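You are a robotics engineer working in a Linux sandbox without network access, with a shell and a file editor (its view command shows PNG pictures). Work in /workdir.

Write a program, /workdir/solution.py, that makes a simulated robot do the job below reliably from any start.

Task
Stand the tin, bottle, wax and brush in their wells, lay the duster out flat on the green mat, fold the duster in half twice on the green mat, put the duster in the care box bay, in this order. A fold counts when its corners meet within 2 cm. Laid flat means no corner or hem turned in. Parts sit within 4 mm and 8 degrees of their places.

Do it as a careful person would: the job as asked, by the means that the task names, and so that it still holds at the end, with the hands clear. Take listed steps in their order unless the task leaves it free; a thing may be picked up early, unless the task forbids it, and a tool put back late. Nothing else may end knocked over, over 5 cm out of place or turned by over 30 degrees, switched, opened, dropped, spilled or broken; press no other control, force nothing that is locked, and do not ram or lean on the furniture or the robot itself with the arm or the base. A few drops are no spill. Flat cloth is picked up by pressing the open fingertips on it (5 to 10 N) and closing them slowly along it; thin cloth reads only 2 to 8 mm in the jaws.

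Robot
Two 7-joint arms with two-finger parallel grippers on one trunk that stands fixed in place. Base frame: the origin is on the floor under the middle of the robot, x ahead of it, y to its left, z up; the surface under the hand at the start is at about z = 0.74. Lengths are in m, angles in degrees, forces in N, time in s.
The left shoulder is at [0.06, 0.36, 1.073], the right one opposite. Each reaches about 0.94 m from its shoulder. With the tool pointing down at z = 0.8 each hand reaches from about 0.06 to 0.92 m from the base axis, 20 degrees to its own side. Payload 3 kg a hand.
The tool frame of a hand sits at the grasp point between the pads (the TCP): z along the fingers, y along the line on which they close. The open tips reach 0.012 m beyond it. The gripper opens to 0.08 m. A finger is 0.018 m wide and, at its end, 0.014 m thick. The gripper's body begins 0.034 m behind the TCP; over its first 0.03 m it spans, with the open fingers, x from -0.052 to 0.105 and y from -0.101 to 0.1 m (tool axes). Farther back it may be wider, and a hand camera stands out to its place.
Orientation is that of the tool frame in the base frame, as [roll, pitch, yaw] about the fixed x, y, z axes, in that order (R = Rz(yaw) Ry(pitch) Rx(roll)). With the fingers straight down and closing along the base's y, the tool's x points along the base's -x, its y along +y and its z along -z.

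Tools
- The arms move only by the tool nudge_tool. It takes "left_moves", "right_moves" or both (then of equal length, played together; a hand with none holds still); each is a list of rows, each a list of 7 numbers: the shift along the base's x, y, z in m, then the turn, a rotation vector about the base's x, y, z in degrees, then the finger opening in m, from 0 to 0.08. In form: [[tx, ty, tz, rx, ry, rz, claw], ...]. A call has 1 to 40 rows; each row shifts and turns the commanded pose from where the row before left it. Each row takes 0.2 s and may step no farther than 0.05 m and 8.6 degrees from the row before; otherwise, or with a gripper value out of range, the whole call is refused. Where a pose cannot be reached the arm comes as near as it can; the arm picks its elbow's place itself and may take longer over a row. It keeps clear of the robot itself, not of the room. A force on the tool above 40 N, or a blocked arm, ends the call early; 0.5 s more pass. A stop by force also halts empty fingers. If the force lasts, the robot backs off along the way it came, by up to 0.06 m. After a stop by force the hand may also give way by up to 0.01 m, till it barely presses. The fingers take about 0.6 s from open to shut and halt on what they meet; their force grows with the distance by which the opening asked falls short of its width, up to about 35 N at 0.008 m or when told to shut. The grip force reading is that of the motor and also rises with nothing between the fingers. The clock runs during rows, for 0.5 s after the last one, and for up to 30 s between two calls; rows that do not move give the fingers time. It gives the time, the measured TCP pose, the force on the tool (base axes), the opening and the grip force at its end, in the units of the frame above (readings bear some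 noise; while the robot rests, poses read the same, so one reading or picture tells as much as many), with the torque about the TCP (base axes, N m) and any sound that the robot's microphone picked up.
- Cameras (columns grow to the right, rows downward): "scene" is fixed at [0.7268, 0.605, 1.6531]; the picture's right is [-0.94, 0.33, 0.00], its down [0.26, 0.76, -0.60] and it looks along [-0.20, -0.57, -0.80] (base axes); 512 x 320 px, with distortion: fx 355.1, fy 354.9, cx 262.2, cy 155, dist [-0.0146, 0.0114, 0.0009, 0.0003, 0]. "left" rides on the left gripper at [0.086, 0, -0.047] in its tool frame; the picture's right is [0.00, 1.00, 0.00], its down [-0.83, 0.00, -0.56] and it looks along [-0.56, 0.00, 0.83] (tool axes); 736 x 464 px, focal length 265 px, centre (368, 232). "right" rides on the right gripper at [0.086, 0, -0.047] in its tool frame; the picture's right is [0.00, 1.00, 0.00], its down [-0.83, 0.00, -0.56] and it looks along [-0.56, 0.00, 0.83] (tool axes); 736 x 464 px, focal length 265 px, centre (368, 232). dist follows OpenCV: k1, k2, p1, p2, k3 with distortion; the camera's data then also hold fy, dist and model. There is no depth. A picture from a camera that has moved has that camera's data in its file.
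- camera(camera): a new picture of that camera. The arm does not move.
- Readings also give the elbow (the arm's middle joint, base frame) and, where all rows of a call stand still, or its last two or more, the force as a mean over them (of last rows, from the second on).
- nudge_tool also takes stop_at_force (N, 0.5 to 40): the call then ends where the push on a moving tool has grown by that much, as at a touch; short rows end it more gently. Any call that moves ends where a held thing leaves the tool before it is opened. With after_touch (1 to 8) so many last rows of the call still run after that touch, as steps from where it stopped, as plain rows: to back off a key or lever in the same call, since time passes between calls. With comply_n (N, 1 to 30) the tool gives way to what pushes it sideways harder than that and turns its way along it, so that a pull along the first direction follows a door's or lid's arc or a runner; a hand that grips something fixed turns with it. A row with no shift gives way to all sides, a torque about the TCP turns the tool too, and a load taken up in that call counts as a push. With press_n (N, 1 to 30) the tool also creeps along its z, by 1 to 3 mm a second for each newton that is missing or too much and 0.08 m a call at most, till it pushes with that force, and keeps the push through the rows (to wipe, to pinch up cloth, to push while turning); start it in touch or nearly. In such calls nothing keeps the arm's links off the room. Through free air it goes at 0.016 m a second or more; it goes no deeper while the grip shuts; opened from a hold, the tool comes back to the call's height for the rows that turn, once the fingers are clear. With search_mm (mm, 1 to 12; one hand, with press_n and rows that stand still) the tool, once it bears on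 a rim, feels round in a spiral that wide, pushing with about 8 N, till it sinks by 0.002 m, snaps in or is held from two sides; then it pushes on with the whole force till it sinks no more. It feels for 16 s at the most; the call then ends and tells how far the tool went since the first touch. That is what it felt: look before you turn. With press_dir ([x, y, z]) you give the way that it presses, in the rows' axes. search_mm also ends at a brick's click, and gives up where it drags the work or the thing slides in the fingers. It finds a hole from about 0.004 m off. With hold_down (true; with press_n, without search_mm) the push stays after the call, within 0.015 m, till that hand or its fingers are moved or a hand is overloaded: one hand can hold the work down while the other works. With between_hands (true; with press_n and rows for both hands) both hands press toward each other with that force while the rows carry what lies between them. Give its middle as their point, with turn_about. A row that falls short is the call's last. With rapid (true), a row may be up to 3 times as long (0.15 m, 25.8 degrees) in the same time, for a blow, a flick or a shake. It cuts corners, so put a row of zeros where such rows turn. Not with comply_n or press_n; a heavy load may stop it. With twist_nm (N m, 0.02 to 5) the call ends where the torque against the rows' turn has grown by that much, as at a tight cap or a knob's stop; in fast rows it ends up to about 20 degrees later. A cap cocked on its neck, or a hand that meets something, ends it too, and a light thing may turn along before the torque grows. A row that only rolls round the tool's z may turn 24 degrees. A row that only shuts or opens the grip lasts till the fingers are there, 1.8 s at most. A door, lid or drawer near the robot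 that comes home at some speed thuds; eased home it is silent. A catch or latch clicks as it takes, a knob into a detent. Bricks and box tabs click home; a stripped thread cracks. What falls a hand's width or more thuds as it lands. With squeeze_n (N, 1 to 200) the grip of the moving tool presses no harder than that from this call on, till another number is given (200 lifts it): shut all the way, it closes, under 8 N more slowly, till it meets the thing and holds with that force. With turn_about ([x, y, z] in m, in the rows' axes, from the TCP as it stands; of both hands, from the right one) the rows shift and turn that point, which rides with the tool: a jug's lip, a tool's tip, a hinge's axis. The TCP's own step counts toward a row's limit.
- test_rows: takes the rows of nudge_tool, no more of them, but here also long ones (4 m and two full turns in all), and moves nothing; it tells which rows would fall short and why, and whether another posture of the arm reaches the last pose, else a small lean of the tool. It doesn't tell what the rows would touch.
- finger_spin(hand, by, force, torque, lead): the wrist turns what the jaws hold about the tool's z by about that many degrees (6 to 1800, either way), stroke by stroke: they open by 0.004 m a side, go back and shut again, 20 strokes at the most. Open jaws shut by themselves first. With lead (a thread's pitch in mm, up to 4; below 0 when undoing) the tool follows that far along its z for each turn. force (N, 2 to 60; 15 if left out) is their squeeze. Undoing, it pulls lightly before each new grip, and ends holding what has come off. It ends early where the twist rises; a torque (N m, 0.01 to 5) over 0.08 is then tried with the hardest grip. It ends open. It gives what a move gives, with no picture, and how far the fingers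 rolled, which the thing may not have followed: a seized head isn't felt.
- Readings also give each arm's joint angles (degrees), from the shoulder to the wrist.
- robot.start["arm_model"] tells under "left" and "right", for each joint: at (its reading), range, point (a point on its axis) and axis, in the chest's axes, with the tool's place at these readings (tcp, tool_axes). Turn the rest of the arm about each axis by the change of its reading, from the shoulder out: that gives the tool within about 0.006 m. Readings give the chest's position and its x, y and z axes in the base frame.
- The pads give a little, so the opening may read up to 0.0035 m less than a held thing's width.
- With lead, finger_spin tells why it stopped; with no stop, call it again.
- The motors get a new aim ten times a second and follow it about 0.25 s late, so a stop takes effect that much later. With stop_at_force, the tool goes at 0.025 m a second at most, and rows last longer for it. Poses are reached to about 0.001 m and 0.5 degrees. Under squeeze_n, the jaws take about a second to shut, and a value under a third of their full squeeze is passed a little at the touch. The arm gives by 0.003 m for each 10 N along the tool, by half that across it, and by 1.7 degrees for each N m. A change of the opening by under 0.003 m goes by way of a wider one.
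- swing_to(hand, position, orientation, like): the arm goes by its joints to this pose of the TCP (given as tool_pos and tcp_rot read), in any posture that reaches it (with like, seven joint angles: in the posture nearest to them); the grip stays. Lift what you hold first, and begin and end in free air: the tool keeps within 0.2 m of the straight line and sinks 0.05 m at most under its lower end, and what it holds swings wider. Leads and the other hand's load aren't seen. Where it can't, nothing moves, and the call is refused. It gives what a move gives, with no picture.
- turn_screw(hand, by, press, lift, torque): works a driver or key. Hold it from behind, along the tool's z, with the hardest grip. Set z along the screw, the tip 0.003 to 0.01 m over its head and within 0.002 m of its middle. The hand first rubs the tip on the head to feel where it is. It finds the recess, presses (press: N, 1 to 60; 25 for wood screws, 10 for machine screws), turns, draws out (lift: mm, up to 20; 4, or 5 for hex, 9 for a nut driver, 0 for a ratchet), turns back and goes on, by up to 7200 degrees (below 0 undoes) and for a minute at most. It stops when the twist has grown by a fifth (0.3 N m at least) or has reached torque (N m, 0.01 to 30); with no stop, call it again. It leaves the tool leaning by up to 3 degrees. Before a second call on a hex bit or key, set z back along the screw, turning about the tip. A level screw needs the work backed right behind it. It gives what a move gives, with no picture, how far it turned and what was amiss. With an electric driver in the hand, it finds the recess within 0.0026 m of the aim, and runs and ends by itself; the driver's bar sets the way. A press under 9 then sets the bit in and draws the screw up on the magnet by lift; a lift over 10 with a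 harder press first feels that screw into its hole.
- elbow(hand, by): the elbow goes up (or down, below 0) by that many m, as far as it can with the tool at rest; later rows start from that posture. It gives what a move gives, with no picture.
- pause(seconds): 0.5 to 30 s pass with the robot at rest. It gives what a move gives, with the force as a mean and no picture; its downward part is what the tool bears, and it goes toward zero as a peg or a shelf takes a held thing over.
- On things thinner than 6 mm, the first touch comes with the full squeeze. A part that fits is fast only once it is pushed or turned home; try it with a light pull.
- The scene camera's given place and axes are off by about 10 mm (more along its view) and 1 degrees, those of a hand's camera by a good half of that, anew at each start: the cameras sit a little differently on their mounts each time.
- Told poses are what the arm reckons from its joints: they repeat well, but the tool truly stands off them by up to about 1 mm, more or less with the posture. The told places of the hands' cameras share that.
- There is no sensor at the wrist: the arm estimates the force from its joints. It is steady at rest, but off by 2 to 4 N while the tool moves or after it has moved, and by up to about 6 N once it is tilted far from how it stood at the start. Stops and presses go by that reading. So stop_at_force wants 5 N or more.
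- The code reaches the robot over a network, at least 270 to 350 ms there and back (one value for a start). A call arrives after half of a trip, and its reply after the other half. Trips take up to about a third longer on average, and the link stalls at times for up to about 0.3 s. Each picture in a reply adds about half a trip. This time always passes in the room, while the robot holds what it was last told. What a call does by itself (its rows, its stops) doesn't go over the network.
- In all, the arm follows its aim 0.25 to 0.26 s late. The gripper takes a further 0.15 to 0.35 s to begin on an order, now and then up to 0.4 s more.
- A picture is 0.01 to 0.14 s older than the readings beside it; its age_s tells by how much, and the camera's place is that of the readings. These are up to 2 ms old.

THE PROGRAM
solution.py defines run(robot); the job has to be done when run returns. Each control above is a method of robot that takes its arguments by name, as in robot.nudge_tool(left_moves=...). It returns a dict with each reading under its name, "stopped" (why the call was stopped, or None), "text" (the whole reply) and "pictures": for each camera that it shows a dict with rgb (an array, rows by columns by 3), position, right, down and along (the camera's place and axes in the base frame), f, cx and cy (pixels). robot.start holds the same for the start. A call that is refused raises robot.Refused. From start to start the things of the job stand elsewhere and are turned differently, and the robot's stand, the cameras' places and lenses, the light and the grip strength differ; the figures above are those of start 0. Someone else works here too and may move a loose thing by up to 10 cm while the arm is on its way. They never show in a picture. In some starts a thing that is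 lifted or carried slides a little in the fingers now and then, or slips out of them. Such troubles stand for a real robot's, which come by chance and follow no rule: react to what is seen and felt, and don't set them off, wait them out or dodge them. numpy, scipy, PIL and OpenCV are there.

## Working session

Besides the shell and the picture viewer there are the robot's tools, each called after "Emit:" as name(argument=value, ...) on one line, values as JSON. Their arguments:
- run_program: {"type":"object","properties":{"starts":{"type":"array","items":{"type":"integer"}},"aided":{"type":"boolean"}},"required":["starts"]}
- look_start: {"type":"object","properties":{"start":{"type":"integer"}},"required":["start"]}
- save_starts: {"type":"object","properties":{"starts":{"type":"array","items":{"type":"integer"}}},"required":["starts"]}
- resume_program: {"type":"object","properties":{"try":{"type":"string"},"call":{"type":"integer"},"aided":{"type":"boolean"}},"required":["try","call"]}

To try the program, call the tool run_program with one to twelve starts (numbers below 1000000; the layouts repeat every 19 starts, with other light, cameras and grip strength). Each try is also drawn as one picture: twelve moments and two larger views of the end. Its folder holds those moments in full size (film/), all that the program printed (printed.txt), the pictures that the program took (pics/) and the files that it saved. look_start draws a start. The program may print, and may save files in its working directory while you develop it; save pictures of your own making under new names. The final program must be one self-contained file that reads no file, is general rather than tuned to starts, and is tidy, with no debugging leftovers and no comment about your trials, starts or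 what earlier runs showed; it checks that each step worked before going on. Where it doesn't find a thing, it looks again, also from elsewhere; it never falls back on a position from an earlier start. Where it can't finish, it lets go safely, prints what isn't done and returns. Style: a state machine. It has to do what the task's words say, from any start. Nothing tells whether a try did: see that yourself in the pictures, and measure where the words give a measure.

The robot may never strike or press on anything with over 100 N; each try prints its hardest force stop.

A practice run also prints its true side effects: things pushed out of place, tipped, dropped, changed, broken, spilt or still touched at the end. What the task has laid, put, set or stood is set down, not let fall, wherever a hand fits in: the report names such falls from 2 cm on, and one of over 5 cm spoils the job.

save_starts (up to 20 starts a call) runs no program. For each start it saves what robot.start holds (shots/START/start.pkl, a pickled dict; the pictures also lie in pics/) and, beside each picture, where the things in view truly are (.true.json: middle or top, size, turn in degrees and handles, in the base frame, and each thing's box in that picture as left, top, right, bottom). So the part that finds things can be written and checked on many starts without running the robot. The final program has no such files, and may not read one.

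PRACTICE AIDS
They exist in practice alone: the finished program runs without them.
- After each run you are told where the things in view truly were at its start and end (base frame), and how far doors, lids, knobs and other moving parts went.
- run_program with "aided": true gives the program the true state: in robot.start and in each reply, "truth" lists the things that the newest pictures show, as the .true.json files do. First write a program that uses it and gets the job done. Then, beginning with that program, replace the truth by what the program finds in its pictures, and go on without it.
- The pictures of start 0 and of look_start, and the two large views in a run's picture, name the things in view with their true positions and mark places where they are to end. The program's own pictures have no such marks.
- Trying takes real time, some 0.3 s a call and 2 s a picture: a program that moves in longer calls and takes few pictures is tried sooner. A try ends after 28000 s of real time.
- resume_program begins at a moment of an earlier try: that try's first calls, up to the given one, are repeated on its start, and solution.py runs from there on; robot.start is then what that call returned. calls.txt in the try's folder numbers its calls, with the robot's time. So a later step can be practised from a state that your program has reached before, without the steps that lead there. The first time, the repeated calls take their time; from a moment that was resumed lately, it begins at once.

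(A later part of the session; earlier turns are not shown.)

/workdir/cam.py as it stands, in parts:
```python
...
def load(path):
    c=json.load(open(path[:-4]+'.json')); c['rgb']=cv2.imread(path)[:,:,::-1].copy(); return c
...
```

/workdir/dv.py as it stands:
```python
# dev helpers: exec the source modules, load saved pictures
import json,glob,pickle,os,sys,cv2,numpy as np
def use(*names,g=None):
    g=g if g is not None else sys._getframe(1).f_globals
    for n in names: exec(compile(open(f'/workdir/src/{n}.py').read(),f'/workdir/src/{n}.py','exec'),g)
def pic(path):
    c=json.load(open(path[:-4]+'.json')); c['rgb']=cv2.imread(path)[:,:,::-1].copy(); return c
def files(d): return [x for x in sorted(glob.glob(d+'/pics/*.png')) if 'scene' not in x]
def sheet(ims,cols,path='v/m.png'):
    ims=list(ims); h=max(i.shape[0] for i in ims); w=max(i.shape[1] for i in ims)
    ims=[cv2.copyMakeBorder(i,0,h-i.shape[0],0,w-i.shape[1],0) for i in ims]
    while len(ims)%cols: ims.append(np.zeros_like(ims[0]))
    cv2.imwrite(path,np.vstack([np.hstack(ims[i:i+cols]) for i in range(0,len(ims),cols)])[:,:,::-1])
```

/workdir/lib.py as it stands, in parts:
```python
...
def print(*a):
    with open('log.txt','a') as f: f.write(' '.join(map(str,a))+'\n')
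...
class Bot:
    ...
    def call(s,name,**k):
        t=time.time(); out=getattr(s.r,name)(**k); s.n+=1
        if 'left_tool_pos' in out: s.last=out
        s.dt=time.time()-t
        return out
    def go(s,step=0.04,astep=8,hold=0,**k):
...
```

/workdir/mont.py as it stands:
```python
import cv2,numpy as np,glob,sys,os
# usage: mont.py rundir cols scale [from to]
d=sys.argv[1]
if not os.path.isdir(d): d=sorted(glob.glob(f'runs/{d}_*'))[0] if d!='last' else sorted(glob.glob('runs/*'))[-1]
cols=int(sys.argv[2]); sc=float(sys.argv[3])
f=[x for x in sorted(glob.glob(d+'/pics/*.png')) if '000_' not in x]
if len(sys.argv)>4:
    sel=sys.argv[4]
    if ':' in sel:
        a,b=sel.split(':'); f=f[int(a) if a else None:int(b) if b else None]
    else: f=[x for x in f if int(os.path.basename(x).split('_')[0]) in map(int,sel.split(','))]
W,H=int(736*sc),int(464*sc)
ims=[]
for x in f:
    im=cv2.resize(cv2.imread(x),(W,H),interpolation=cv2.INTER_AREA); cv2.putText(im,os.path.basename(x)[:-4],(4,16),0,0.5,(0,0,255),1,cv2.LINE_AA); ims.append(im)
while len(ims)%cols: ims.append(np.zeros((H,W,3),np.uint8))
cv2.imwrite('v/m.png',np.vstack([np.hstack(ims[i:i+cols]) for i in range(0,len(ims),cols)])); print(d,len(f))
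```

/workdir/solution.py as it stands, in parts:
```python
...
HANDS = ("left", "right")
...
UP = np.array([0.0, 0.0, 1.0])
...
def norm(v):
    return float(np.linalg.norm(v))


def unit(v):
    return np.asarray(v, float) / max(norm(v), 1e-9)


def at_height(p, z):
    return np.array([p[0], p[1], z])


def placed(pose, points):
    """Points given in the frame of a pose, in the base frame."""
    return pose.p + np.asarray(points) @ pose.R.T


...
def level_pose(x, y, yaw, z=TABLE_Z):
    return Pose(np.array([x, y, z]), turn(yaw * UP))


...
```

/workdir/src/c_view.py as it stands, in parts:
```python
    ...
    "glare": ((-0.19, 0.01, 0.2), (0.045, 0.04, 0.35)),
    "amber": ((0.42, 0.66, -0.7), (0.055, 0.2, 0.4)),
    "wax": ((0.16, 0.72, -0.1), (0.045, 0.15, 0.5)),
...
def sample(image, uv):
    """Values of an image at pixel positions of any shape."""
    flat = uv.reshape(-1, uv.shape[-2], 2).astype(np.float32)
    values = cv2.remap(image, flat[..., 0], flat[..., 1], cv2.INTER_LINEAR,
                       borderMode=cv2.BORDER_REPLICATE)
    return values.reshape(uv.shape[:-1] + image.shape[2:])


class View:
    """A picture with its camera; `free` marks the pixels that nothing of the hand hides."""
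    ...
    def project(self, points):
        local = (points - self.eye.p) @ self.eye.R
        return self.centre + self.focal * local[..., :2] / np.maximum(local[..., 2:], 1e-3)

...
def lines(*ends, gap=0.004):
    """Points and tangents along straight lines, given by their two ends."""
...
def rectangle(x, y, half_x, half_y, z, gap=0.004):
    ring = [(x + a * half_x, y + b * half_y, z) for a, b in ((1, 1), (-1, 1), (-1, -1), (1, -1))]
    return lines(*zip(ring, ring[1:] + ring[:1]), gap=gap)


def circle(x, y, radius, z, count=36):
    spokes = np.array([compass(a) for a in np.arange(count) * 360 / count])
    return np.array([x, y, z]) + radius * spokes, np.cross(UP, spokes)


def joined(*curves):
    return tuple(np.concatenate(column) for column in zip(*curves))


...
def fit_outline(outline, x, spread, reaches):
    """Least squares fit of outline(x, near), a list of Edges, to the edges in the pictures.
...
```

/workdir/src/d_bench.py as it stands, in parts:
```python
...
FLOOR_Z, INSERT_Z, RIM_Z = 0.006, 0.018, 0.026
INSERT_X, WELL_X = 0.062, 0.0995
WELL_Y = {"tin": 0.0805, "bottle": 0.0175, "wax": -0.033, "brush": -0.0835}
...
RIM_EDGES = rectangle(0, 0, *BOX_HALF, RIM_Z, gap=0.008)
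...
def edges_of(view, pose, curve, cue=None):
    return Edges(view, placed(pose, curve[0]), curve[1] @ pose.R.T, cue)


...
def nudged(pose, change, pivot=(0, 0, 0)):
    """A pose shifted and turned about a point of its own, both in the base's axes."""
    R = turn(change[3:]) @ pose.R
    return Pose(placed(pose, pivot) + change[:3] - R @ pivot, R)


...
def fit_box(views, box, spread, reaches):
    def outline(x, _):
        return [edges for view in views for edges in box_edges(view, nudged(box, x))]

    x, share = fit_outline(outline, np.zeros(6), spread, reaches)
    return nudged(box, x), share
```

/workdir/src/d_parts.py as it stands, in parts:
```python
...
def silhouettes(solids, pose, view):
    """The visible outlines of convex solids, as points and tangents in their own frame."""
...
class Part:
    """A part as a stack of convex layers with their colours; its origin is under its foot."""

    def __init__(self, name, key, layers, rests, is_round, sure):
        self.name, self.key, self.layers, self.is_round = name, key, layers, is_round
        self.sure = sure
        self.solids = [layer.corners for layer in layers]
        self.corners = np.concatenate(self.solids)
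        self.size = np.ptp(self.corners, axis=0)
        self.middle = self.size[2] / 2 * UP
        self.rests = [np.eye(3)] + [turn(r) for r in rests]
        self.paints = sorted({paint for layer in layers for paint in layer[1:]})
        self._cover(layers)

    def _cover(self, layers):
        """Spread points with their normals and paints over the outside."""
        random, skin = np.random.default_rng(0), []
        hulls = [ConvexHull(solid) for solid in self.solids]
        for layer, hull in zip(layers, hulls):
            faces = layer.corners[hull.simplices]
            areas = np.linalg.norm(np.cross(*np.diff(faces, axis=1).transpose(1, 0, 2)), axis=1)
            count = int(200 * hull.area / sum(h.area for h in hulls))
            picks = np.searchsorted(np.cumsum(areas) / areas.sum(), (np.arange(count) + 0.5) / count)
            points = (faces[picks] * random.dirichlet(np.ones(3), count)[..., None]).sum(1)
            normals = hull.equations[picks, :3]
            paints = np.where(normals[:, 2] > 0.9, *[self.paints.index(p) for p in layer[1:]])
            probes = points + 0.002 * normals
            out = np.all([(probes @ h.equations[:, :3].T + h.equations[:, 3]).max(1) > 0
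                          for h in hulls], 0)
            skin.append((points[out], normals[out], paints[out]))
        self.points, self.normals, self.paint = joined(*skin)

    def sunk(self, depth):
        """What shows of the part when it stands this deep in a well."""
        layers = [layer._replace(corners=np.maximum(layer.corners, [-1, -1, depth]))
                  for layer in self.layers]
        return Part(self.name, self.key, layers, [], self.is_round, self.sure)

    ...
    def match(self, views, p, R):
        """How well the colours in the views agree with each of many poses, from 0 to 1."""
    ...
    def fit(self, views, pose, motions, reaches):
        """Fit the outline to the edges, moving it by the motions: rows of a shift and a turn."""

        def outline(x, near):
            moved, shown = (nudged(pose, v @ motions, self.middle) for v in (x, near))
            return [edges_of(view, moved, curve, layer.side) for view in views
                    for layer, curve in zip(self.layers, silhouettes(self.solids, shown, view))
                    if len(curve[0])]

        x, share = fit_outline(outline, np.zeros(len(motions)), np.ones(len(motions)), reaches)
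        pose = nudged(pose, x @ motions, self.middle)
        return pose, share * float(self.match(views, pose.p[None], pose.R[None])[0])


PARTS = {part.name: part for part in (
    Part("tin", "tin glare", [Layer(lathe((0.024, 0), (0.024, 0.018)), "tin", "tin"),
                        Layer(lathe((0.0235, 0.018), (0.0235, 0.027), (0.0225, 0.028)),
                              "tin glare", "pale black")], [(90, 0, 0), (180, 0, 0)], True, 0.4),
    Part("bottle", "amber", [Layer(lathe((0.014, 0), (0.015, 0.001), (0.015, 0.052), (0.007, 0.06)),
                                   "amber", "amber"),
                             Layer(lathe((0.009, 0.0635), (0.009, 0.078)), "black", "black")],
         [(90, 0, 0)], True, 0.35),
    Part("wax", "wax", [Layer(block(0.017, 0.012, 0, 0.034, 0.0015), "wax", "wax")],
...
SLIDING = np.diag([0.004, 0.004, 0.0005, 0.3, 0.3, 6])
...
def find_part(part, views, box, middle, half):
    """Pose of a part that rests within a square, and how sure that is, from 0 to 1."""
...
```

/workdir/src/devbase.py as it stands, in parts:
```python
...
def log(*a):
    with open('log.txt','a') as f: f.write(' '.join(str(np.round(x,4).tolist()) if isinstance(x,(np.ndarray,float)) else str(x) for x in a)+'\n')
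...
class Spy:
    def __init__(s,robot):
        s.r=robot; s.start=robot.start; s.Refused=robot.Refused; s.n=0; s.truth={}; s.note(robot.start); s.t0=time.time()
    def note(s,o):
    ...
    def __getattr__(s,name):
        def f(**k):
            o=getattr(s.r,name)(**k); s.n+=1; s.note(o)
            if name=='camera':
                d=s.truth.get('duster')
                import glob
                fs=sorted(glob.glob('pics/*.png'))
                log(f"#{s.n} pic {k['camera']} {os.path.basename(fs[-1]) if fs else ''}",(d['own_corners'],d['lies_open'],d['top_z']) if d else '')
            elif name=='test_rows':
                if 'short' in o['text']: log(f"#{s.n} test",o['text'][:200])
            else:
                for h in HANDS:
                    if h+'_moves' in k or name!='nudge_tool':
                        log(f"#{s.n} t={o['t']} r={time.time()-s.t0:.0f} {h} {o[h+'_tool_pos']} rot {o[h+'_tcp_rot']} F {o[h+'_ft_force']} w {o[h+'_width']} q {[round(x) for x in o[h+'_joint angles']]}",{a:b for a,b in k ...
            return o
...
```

```bash
cd /workdir && grep -E 'pic |noted|close|SETB|seated|survey' runs/010_start14/log.txt | sed 's/ pic \(left\|right\) \([0-9a-z_.]*\).*/ pic \2/' | cut -c1-110 | head -48; grep -E 'pic |noted|close|SETB|survey' runs/010_start10/log.txt | sed 's/ pic \(left\|right\) \([0-9a-z_.]*\).*/ pic \2/' | cut -c1-110 | head -22; python3 mont.py runs/010_start14 4 0.62 2:14
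```

```text
#3 pic 004_right.png
#5 pic 006_right.png
#8 pic 010_left.png
#10 pic 013_left.png
survey 0.8772011 0.6509555 0.8324 [0.7263, -0.1303, 0.74] [0.7775, 0.1951, 0.74] -0.0685
seated? tin 0.0086 [-0.3815, 0.0264, -0.0058] ('ERR', [304.1, 91.4, 6.0])
noted tin 0.5353 ('ERR', [-2.0, 1.2, -0.1])
seated? bottle 0.0755 [-0.2396, 0.4682, -0.0043] ('ERR', [161.0, 201.4, 6.0])
noted bottle 0.2811 ('ERR', [-1.1, 0.9, -0.1])
seated? wax -0.0327 [-0.296, 0.1782, -0.0038] ('ERR', [268.9, 176.9, 6.0, -46.1])
noted wax 0.609 ('ERR', [-1.2, 0.6, -0.1, 2.3])
seated? brush -0.0269 [-0.384, 1.4747, -0.0067] ('ERR', [314.9, 7.4, 6.0, -63.1])
noted brush 0.6779 ('ERR', [-1.4, 0.8, -0.2, -0.3])
#13 pic 017_left.png
close tin 0.4892 ('ERR', [-1.0, 1.4, -0.0])
#19 pic 025_left.png
#21 pic 028_left.png
#26 pic 034_left.png
seated? tin 0.3411 [0.0674, -0.0565, 0.0003] ('ERR', [0.1, -0.6, 0.0])
#28 pic 037_left.png
seated? tin 0.5349 [0.0381, -0.0302, -0.0004] ('ERR', [0.1, -0.6, 0.0])
seated? bottle 0.0454 [-0.2541, 0.3892, -0.0007] ('ERR', [161.0, 201.4, 6.0])
noted bottle 0.2354 ('ERR', [-1.2, 2.4, 0.0])
seated? wax -0.0996 [-0.4915, -0.2804, -0.0049] ('ERR', [268.9, 176.9, 6.0, -46.1])
noted wax 0.655 ('ERR', [-1.8, 1.2, -0.0, 5.1])
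seated? brush -0.0382 [0.1409, 0.0726, 0.002] ('ERR', [314.9, 7.4, 6.0, -63.1])
noted brush 0.5468 ('ERR', [-1.1, 2.1, 0.0, -0.1])
SETBACK not seen bottle
#30 pic 039_left.png
seated? tin 0.5025 [-0.1538, -0.344, -0.0026] ('ERR', [0.1, -0.6, 0.0])
seated? bottle 0.0104 [-0.3064, 0.2253, -0.0018] ('ERR', [161.0, 201.4, 6.0])
noted bottle 0.2831 ('ERR', [-2.1, -5.1, -0.0])
seated? wax -0.0988 [-0.1164, 0.8255, -0.0017] ('ERR', [268.9, 176.9, 6.0, -46.1])
noted wax 0.7031 ('ERR', [-2.0, 1.0, -0.0, 1.9])
seated? brush -0.0005 [-0.0293, 0.7027, -0.0024] ('ERR', [314.9, 7.4, 6.0, -63.1])
noted brush 0.6654 ('ERR', [-1.9, 1.3, 0.0, 0.5])
#33 pic 044_left.png
close bottle 0.1594 ('ERR', [126.4, 89.6, 6.0])
SETBACK the bottle is not where it was
#35 pic 047_left.png
seated? tin 0.4712 [-0.1786, 0.242, 0.0002] ('ERR', [0.1, -0.6, 0.0])
seated? bottle 0.0573 [-0.3236, 0.3053, -0.0007] ('ERR', [161.0, 201.4, 6.0])
noted bottle 0.1111 ('ERR', [-237.9, -452.8, -24.0, 'LYING'])
seated? wax -0.0638 [-0.1432, 0.0604, -0.0007] ('ERR', [268.9, 176.9, 6.0, -46.1])
noted wax 0.7109 ('ERR', [-2.4, 1.9, -0.0, -0.9])
seated? brush -0.0199 [0.1298, -0.8957, -0.0018] ('ERR', [314.9, 7.4, 6.0, -63.1])
noted brush 0.6991 ('ERR', [-2.3, 2.0, 0.0, -0.1])
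SETBACK not seen bottle
#3 pic 004_right.png
#5 pic 006_right.png
#8 pic 011_left.png
#10 pic 014_left.png
survey 0.87806433 0.62204796 0.8308 [0.7288, -0.2793, 0.74] [0.7762, 0.0453, 0.74] 0.4784
noted tin 0.563 ('ERR', [-4.1, 0.1, 0.1])
noted bottle 0.4506 ('ERR', [-2.7, -0.9, -0.1])
noted wax 0.6144 ('ERR', [-1.5, -1.0, 0.1, 1.8])
noted brush 0.5975 ('ERR', [0.3, 0.2, -0.1, 0.7])
#13 pic 018_left.png
close tin 0.3464 ('ERR', [0.2, 1.3, 0.0, 'LYING'])
SETBACK no grip is open on the tin
#16 pic 022_left.png
noted tin 0.5047 ('ERR', [-6.7, -2.3, -0.0])
noted bottle 0.447 ('ERR', [-2.3, -1.4, -0.1])
noted wax 0.718 ('ERR', [-1.2, -2.0, 0.1, 2.2])
noted brush 0.7147 ('ERR', [0.0, -0.6, -0.1, -1.1])
#19 pic 026_left.png
close tin 0.3415 ('ERR', [-3.9, -2.5, -0.0])
#25 pic 034_left.png
#27 pic 037_left.png
#32 pic 043_left.png
runs/010_start14 12
```

View /workdir/v/m.png

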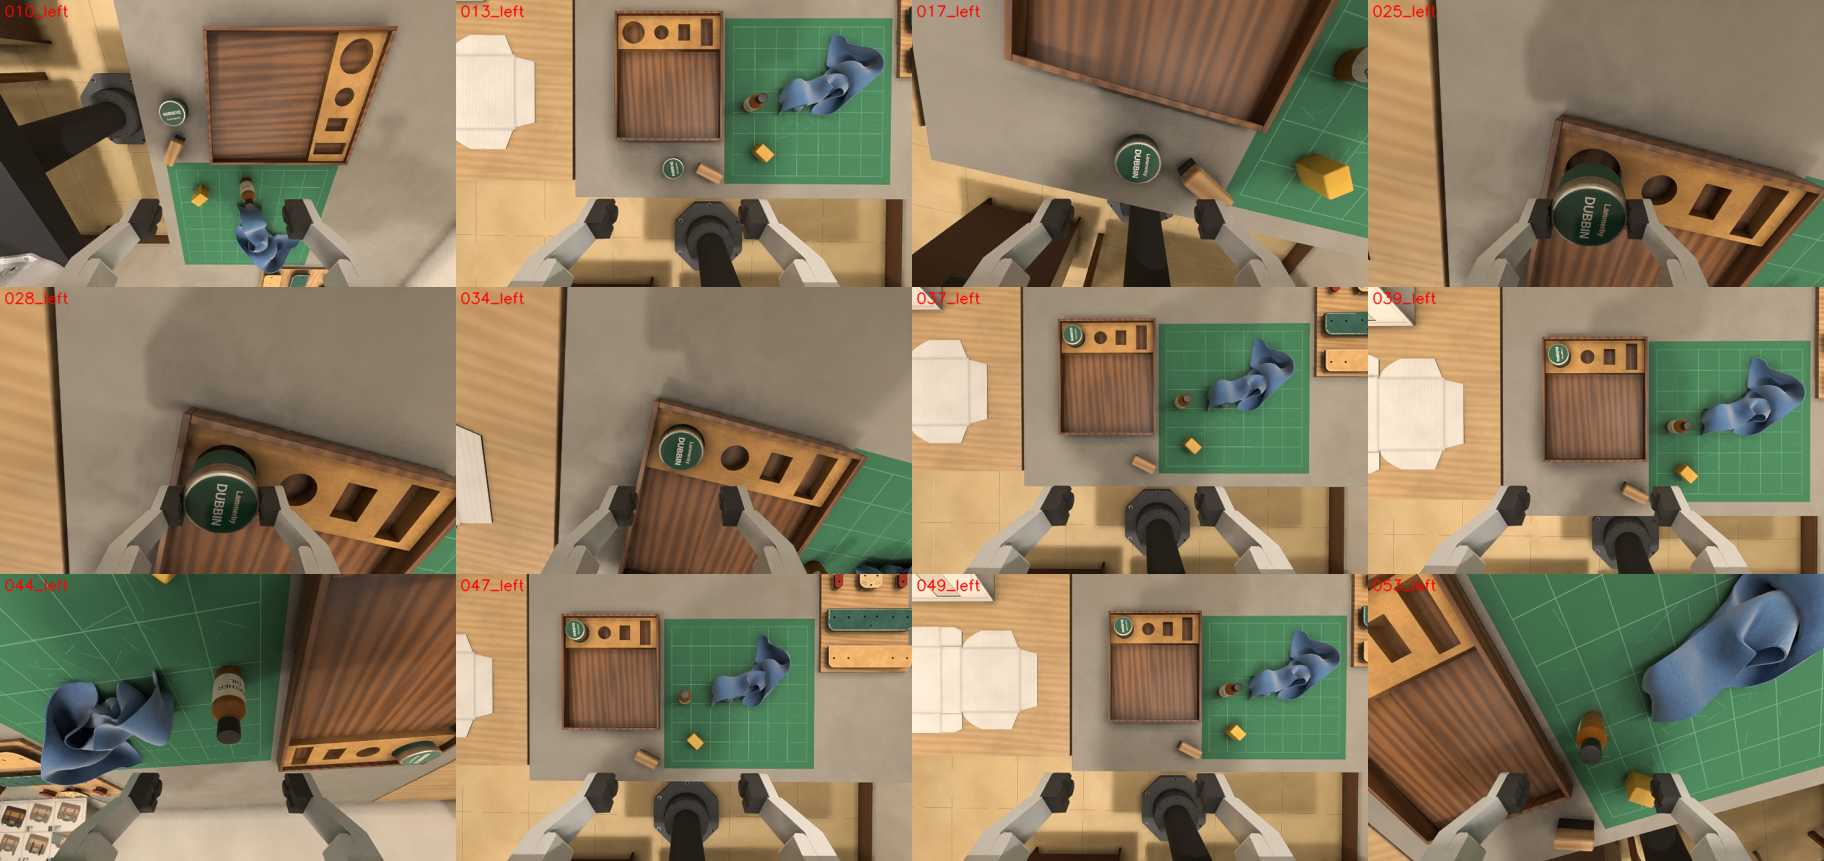

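```bash
cd /workdir && cat > t_lab.py <<'EOF'
from dv import *
use('a_head','b_arms','c_view','d_bench','d_parts')
ims=[]
for f,c in (('runs/010_start14/pics/044_left.png',(0.716,0.011)),('runs/009_start0/pics/044_left.png',(0.491,0.395)),('runs/010_start14/pics/053_left.png',(0.716,0.011)),('runs/010_start14/pics/047_left.png',(0.716,0.011)),('runs/010_start14/pics/039_left.png',(0.716,0.011))):
    v=View(pic(f),0.08); part=PARTS['bottle']
    pose,s=part.fit([v],level_pose(*c,0),SLIDING,(8,5,3,2)); print(s,pose.p,part.match([v],pose.p[None],pose.R[None]))
    d=unit(at_height(v.eye.p-pose.p,0)); zs=np.arange(0.002,0.08,0.004)
    r=np.where(zs<0.052,0.015,np.where(zs<0.062,0.015-(zs-0.052),0.009))
    P=pose.p+r[:,None]*d+zs[:,None]*UP; P=np.vstack([P,pose.p+0.078*UP]); uv=v.project(P)
    col=sample(v.colour,uv[None])[0]
    print(' '.join(f'{z*1e3:.0f}:{a:.2f},{b:.2f},{g:.1f}' for z,(a,b,g) in zip(list(zs)+[.078],col)))
    u,w=v.project(pose.p+0.04*UP).astype(int); h=80 if norm(v.eye.p-pose.p)<0.3 else 26
    ims.append(cv2.resize(pic(f)['rgb'][w-h:w+h,u-h:u+h],(320,320),interpolation=cv2.INTER_CUBIC))
f='runs/010_start10/pics/018_left.png'; ims.append(cv2.resize(pic(f)['rgb'][140:380,250:490],(320,320)))
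sheet(ims,6)
EOF
python3 t_lab.py
```

```text
0.18210876057018188 [0.71996036 0.00871739 0.74001384] [0.30745635]
2:0.13,0.78,-1.2 6:0.38,1.10,-1.2 10:0.33,1.06,-1.1 14:0.18,0.45,-0.8 18:-0.03,0.06,-0.1 22:-0.03,0.07,-0.1 26:-0.03,0.07,-0.0 30:-0.03,0.06,-0.0 34:-0.02,0.05,-0.1 38:-0.02,0.07,0.0 42:-0.02,0.07,0.0 46:0.38,1.04,-0.9 50:0.40,0.80,-0.8 54:0.37,0.46,-0.6 58:0.40,0.54,-0.8 62:0.06,0.31,-1.5 66:-0.12,0.17,-1.4 70:-0.12,0.17,-1.4 74:-0.04,0.01,-1.0 78:-0.00,-0.01,-0.7 78:-0.00,-0.01,-0.6
0.4031420901575248 [0.49467449 0.39509577 0.73990989] [0.44072313]
2:0.15,0.12,-0.8 6:0.33,0.32,-1.0 10:0.34,0.33,-1.0 14:0.21,0.22,-0.6 18:0.05,0.09,-0.1 22:0.04,0.10,-0.0 26:0.04,0.10,-0.0 30:0.04,0.09,-0.0 34:0.06,0.10,-0.3 38:0.04,0.09,-0.0 42:0.04,0.10,-0.0 46:0.22,0.26,-0.6 50:0.44,0.56,-0.9 54:0.43,0.56,-0.8 58:0.43,0.58,-0.9 62:0.40,0.49,-1.0 66:0.11,0.12,-1.4 70:0.09,0.11,-1.4 74:0.10,0.11,-1.4 78:-0.01,-0.04,-1.0 78:-0.01,-0.04,-1.1
0.1753963286855936 [0.71521836 0.01456303 0.74002847] [0.33770338]
2:-0.47,0.21,-0.3 6:-0.19,0.34,-0.5 10:0.10,0.60,-0.7 14:0.19,0.70,-0.7 18:0.21,0.71,-0.7 22:0.22,0.69,-0.6 26:0.23,0.71,-0.6 30:0.26,0.73,-0.6 34:0.28,0.75,-0.6 38:0.29,0.74,-0.6 42:0.31,0.84,-0.6 46:0.31,0.82,-0.6 50:0.34,0.80,-0.6 54:0.44,0.86,-0.4 58:0.45,1.05,-0.5 62:0.36,0.71,-0.7 66:-0.14,0.24,-1.3 70:-0.22,0.17,-1.3 74:-0.17,0.13,-1.3 78:-0.02,-0.07,-0.5 78:-0.02,-0.06,-0.8
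0.20336621456752527 [0.7146656  0.01639389 0.73999667] [0.26798725]
2:-0.03,0.09,-0.2 6:-0.01,0.11,-0.2 10:0.01,0.12,-0.2 14:0.03,0.13,-0.3 18:0.06,0.17,-0.3 22:0.10,0.23,-0.4 26:0.13,0.29,-0.5 30:0.17,0.34,-0.6 34:0.21,0.42,-0.7 38:0.25,0.51,-0.7 42:0.28,0.60,-0.8 46:0.32,0.70,-0.8 50:0.35,0.76,-0.9 54:0.39,0.77,-0.9 58:0.05,0.06,-0.7 62:0.02,0.02,-0.6 66:-0.00,-0.02,-0.5 70:-0.02,-0.05,-0.5 74:-0.02,-0.06,-0.5 78:-0.03,-0.07,-0.4 78:-0.02,-0.08,-0.4
0.23636232267736776 [0.71307278 0.01372655 0.73998147] [0.28764849]
2:0.01,0.12,-0.6 6:-0.02,0.08,-0.4 10:-0.02,0.07,-0.3 14:-0.02,0.08,-0.3 18:-0.00,0.11,-0.4 22:-0.00,0.09,-0.3 26:-0.00,0.07,-0.2 30:0.05,0.13,-0.3 34:0.26,0.45,-0.8 38:0.40,0.73,-1.0 42:0.43,0.72,-0.9 46:0.45,0.77,-0.9 50:0.46,0.80,-0.9 54:0.41,0.63,-1.0 58:0.01,0.16,-1.6 62:-0.01,0.03,-1.1 66:-0.03,-0.07,-0.4 70:-0.02,-0.07,-0.4 74:-0.02,-0.07,-0.4 78:-0.02,-0.07,-0.4 78:-0.20,0.04,-0.6
```

View /workdir/v/m.png

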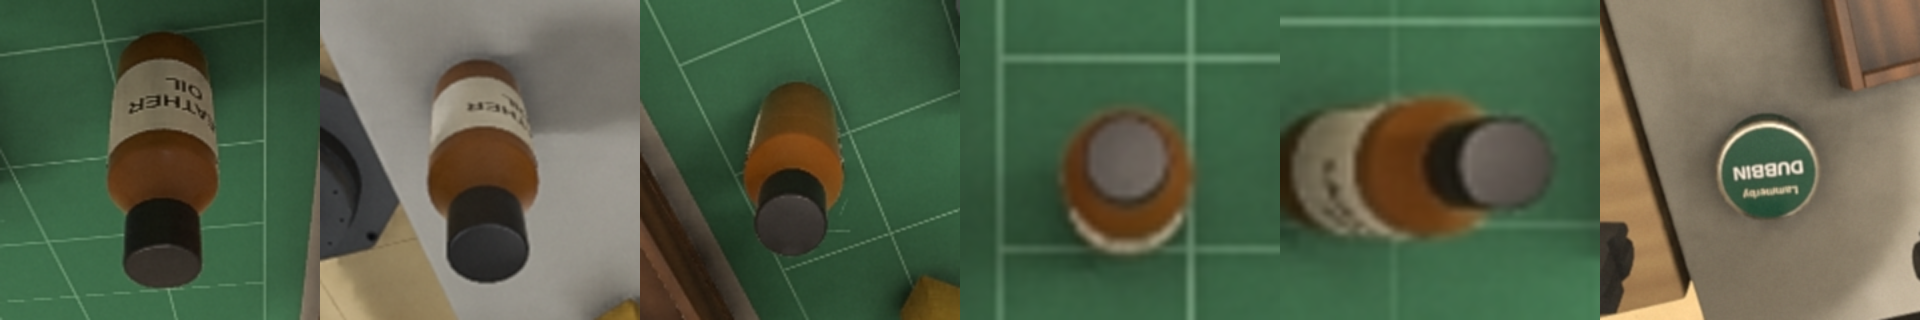

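```bash
cd /workdir && python3 - <<'EOF'
p='/workdir/src/d_parts.py'; s=open(p).read()
s=s.replace('''    """A part as a stack of convex layers with their colours; its origin is under its foot."""

    def __init__(self, name, key, layers, rests, is_round, sure):
        self.name, self.key, self.layers, self.is_round = name, key, layers, is_round
        self.sure = sure
''','''    """A part as a stack of convex layers with their colours; its origin is under its foot.

    Between the two heights of `label` its colour is not known.
    """

    def __init__(self, name, key, layers, rests, is_round, sure, label=(0, 0)):
        self.name, self.key, self.layers, self.is_round = name, key, layers, is_round
        self.sure, self.label = sure, label
''')
s=s.replace('''                          for h in hulls], 0)
''','''                          for h in hulls], 0)
            out &= (points[:, 2] <= self.label[0]) | (points[:, 2] > self.label[1])
''')
s=s.replace("self.is_round, self.sure)","self.is_round, self.sure, self.label)")
s=s.replace('''"black", "black")],
         [(90, 0, 0)], True, 0.35),''','''"black sheen", "black")],
         [(90, 0, 0)], True, 0.5, (0.012, 0.045)),''')
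s=s.replace('''        pose = nudged(pose, x @ motions, self.middle)
''','''        pose = nudged(pose, x @ motions, self.middle)
        self.last = share, float(self.match(views, pose.p[None], pose.R[None])[0])  # DEV
''')
open(p,'w').write(s)
p='/workdir/src/c_view.py'; s=open(p).read()
s=s.replace('''    "amber": ((0.42, 0.66, -0.7), (0.055, 0.2, 0.4)),''','''    "sheen": ((-0.01, -0.04, -0.65), (0.04, 0.04, 0.18)),
    "amber": ((0.41, 0.72, -0.8), (0.06, 0.22, 0.35)),''')
open(p,'w').write(s)
p='/workdir/src/devbase.py'; s=open(p).read()
s=s.replace('''                log(f"#{s.n} pic {k['camera']} {os.path.basename(fs[-1]) if fs else ''}",(d['own_corners'],d['lies_open'],d['top_z']) if d else '')
''','''                log(f"#{s.n} pic {os.path.basename(fs[-1]) if fs else ''}")
                if fs:
                    with open('shots.pkl','ab') as g: pickle.dump(dict(file=fs[-1],n=s.n,truth=dict(s.truth),now=[t['name'] for t in o.get('truth',[])],jaw=s.last.get(k['camera']+'_width',0.08)),g)
''')
s=s.replace("s.n=0; s.truth={};","s.n=0; s.last=robot.start; s.truth={};")
s=s.replace("            elif name=='test_rows':","            elif name=='test_rows':").replace("            else:\n                for h in HANDS:","            else:\n                s.last=o\n                for h in HANDS:")
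open(p,'w').write(s)
EOF
cat > t_one.py <<'EOF'
from dv import *
use('a_head','b_arms','c_view','d_bench','d_parts')
for f,n,c in (('runs/010_start14/pics/044_left.png','bottle',(0.716,0.011)),('runs/009_start0/pics/044_left.png','bottle',(0.491,0.395)),('runs/010_start14/pics/053_left.png','bottle',(0.716,0.011)),('runs/010_start14/pics/047_left.png','bottle',(0.716,0.011)),('runs/010_start14/pics/039_left.png','bottle',(0.716,0.011)),('runs/010_start14/pics/037_left.png','bottle',(0.716,0.011)),
  ('runs/010_start10/pics/018_left.png','tin',(0.609,0.21)),('runs/010_start10/pics/026_left.png','tin',(0.609,0.21)),('runs/010_start10/pics/022_left.png','tin',(0.609,0.21)),('runs/010_start14/pics/017_left.png','tin',(0.573,0.184))):
    v=View(pic(f),0.08); part=PARTS[n]
    pose,s=part.fit([v],level_pose(*c,0),SLIDING,(8,5,3,2)); l=part.last
    box=level_pose(0.778,0.195 if '14' in f else 0.045,0)
    p2,s2=find_part(part,[v],box,np.r_[c,0],0.15)
    print(n,round(s,2),np.round(l,2),np.round((pose.p[:2]-c)*1e3,1),'search',round(s2,2),np.round((placed(p2,part.middle)[:2]-c)*1e3,1),p2.R[2,2].round(1))
    if n=='tin':
        im=cv2.resize(pic(f)['rgb'],None,fx=4,fy=4,interpolation=cv2.INTER_CUBIC)
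        for pts,_ in silhouettes(part.solids,pose,v):
            for u in v.project(placed(pose,pts)): cv2.circle(im,tuple(((u+.5)*4).astype(int)),2,(255,0,0),-1)
        u,w=(v.project(pose.p+0.02*UP)*4).astype(int); globals().setdefault('ims',[]).append(im[w-220:w+220,u-220:u+220])
sheet(ims,4)
EOF
python3 t_one.py
```

```text
bottle 0.33 [0.6  0.55] [ 4.  -2.3] search 0.34 [ 4.1 -2.3] 1.0
bottle 0.55 [0.91 0.6 ] [3.7 0.1] search 0.63 [3.7 0.2] 1.0
bottle 0.22 [0.53 0.41] [-0.8  3.6] search 0.32 [-1.2  6.1] 1.0
bottle 0.25 [0.76 0.32] [-1.3  5.4] search 0.33 [-3.4  5.7] 1.0
bottle 0.24 [0.81 0.3 ] [-2.9  2.7] search 0.39 [-3.   9.9] 1.0
bottle 0.07 [0.69 0.1 ] [ 2.9 -3. ] search 0.29 [-4.2  7.8] 1.0
tin 0.12 [0.34 0.36] [0.2 0.6] search 0.32 [ 5.4 -5. ] -1.0
tin 0.12 [0.41 0.29] [-1.6  0.4] search 0.31 [-1.  -9.5] 1.0
tin 0.18 [0.54 0.34] [ 0.  -2.5] search 0.31 [ 2.6 -9.6] 1.0
tin 0.16 [0.46 0.36] [-1.5  1.2] search 0.25 [-3.4  1.1] 1.0
```

View /workdir/v/m.png

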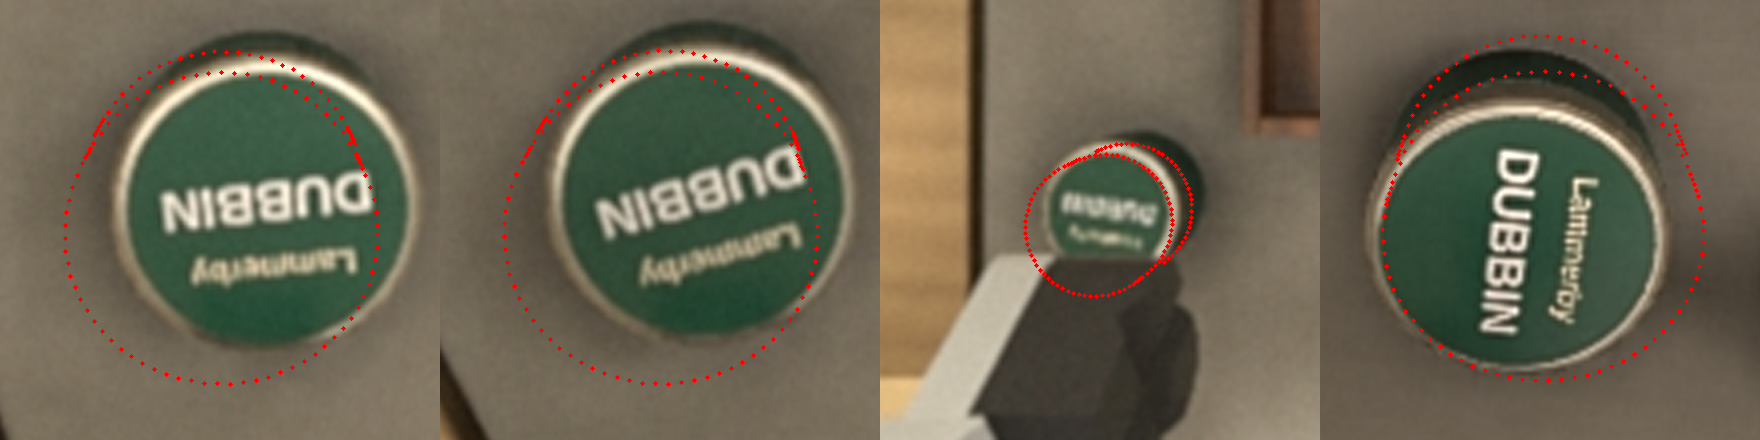

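```bash
cd /workdir && cat >> dv.py <<'EOF'
def load_run(d,g):
    """calibrated views of a run: dict file number -> (view, following log lines)"""
    import re
    fs=files(d); jaw={'left':0.08,'right':0.08}; info={}; cur=None
    for l in open(d+'/log.txt'):
        m=re.match(r'#\d+ t=\S+ r=\S+ (\w+) .* w (\S+) q',l)
        if m: jaw[m[1]]=float(m[2]); cur=None
        m=re.search(r'pic .*?(\d+_(\w+)\.png)',l)
        if m and m[2]!='scene': cur=m[1]; info[cur]=[jaw[m[2]],'']
        elif cur: info[cur][1]+=l
    cache=d+'/cal.pkl'
    S={h:[g['View'](pic(f),0.08) for f in fs if h in os.path.basename(f)][:3] for h in ('left','right')} if not os.path.exists(cache) else None
    if S:
        al=S['left']+S['right']; mat,box,E,q=g['calibrate'](S,g['find_mat'](al)[1],g['find_box'](al)[1])
        pickle.dump((tuple(mat),tuple(box),E,{h:S[h][2].cast for h in S}),open(cache,'wb'))
    mat,box,E,C=pickle.load(open(cache,'rb'))
    def view(name):
        h=name[4:-4] if name[3]=='_' else name[5:-4]
        return g['View'](pic(d+'/pics/'+name),info[name][0],E[h],C[h])
    return g['Pose'](*mat),g['Pose'](*box),info,view
EOF
cat > t_well.py <<'EOF'
from dv import *
use('a_head','b_arms','c_view','d_bench','d_parts')
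for d in sorted(glob.glob('runs/010_*'))+['runs/009_start0']:
    mat,box,info,view=load_run(d,globals())
    names=[k for k,v in info.items() if v[1].startswith('sight tin')][:1]+[k for k,v in info.items() if v[1].startswith('seated? tin') and 'noted' not in v[1]][:1]
    for k in names:
        v=view(k); b,_=fit_box([v],box,[.002,.002,.001,.2,.2,.4],(8,5,3,2))
        def outline(x,_):
            bb=nudged(b,x[:6]); y=x[6:]
            c=joined(circle(WELL_X+y[0],WELL_Y['bottle']+y[1],0.016+y[2],INSERT_Z,48),rectangle(WELL_X+y[3],WELL_Y['wax']+y[4],.018+y[5],.013+y[6],INSERT_Z,.002),rectangle(WELL_X+y[7],WELL_Y['brush']+y[8],.03+y[9],.013+y[10],INSERT_Z,.002),lines(((INSERT_X+y[11],-0.105,INSERT_Z),(INSERT_X+y[11],0.105,INSERT_Z))))
            return [edges_of(v,bb,c,'tan'),edges_of(v,bb,RIM_EDGES)]
        x,s=fit_outline(outline,np.zeros(18),[.001,.001,.001,.2,.2,.3]+[.003]*12,(6,4,3,2,2))
        print(d[5:],k,round(s,2),np.round(x[6:]*1e3,1).tolist())
EOF
python3 t_well.py
cat > t_one.py <<'EOF'
from dv import *
use('a_head','b_arms','c_view','d_bench','d_parts')
ims=[]
for d,k,n,c in (('010_start14','044','bottle',(0.716,0.011)),('009_start0','044','bottle',(0.491,0.395)),('010_start14','053','bottle',(0.716,0.011)),('010_start14','047','bottle',(0.716,0.011)),('010_start14','039','bottle',(0.716,0.011)),('010_start14','037','bottle',(0.716,0.011)),
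  ('010_start10','018','tin',(0.609,0.21)),('010_start10','026','tin',(0.609,0.21)),('010_start10','022','tin',(0.609,0.21)),('010_start14','017','tin',(0.573,0.184))):
    mat,box,info,view=load_run('runs/'+d,globals()); v=view(k+'_left.png'); part=PARTS[n]
    pose,s=part.fit([v],level_pose(*c,0),SLIDING,(8,5,3,2)); l=part.last
    p2,s2=find_part(part,[v],box,np.r_[c,0],0.15)
    print(n,round(s,2),np.round(l,2),np.round((pose.p[:2]-c)*1e3,1),'search',round(s2,2),np.round((placed(p2,part.middle)[:2]-c)*1e3,1),p2.R[2,2].round(1))
    im=cv2.resize(v.image.astype(np.uint8),None,fx=4,fy=4,interpolation=cv2.INTER_CUBIC)
    for pts,_ in silhouettes(part.solids,pose,v):
        for u in v.project(placed(pose,pts)): cv2.circle(im,tuple(((u+.5)*4).astype(int)),2,(255,0,0),-1)
    u,w=(v.project(placed(pose,part.middle))*4).astype(int); h=300 if norm(v.eye.p-pose.p)<0.3 else 110; ims.append(cv2.resize(im[w-h:w+h,u-h:u+h],(380,380),interpolation=cv2.INTER_AREA))
sheet(ims,5)
EOF
python3 t_one.py
```

```text
010_start0 026_left.png 0.69 [-0.4, -0.3, -0.4, 0.0, 0.0, 0.0, 0.0, 0.0, 0.0, 0.0, 0.0, 0.3]
bottle 0.57 [0.92 0.62] [-0.9  2.1] search 0.65 [-0.9  2.3] 1.0
bottle 0.54 [0.92 0.59] [-1.1  1.4] search 0.62 [-1.1  1.5] 1.0
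bottle 0.5 [0.94 0.53] [-1.  2.] search 0.53 [-1.   2.1] 1.0
bottle 0.3 [0.82 0.36] [0.9 1.5] search 0.35 [0.5 2.3] 1.0
bottle 0.41 [0.94 0.44] [-2.   1.2] search 0.46 [-2.1  1.4] 1.0
bottle 0.26 [0.77 0.34] [-0.6  1.6] search 0.35 [-1.5  2.1] 1.0
tin 0.24 [0.45 0.55] [-0.8  1. ] search 0.33 [0.1 1.2] -1.0
tin 0.27 [0.5  0.53] [-1.  1.] search 0.44 [-2.5 -0.3] 1.0
tin 0.38 [0.7  0.54] [-6.  -2.5] search 0.5 [-6.7 -2.3] 1.0
tin 0.4 [0.7  0.57] [-0.9  1.1] search 0.49 [-1.1  1.2] 1.0Traceback (most recent call last):
  File "/workdir/t_well.py", line 12, in <module>
    x,s=fit_outline(outline,np.zeros(18),[.001,.001,.001,.2,.2,.3]+[.003]*12,(6,4,3,2,2))
        ~~~~~~~~~~~^^^^^^^^^^^^^^^^^^^^^^^^^^^^^^^^^^^^^^^^^^^^^^^^^^^^^^^^^^^^^^^^^^^^^^
  File "/workdir/src/c_view.py", line 224, in fit_outline
    slope = np.stack([((pixels(x + 0.01 * d) - uv) * normal).sum(1) * 100
                        ~~~~~~~~~~~~~~~~~~~~~^~~~
ValueError: operands could not be broadcast together with shapes (380,2) (378,2) 
```

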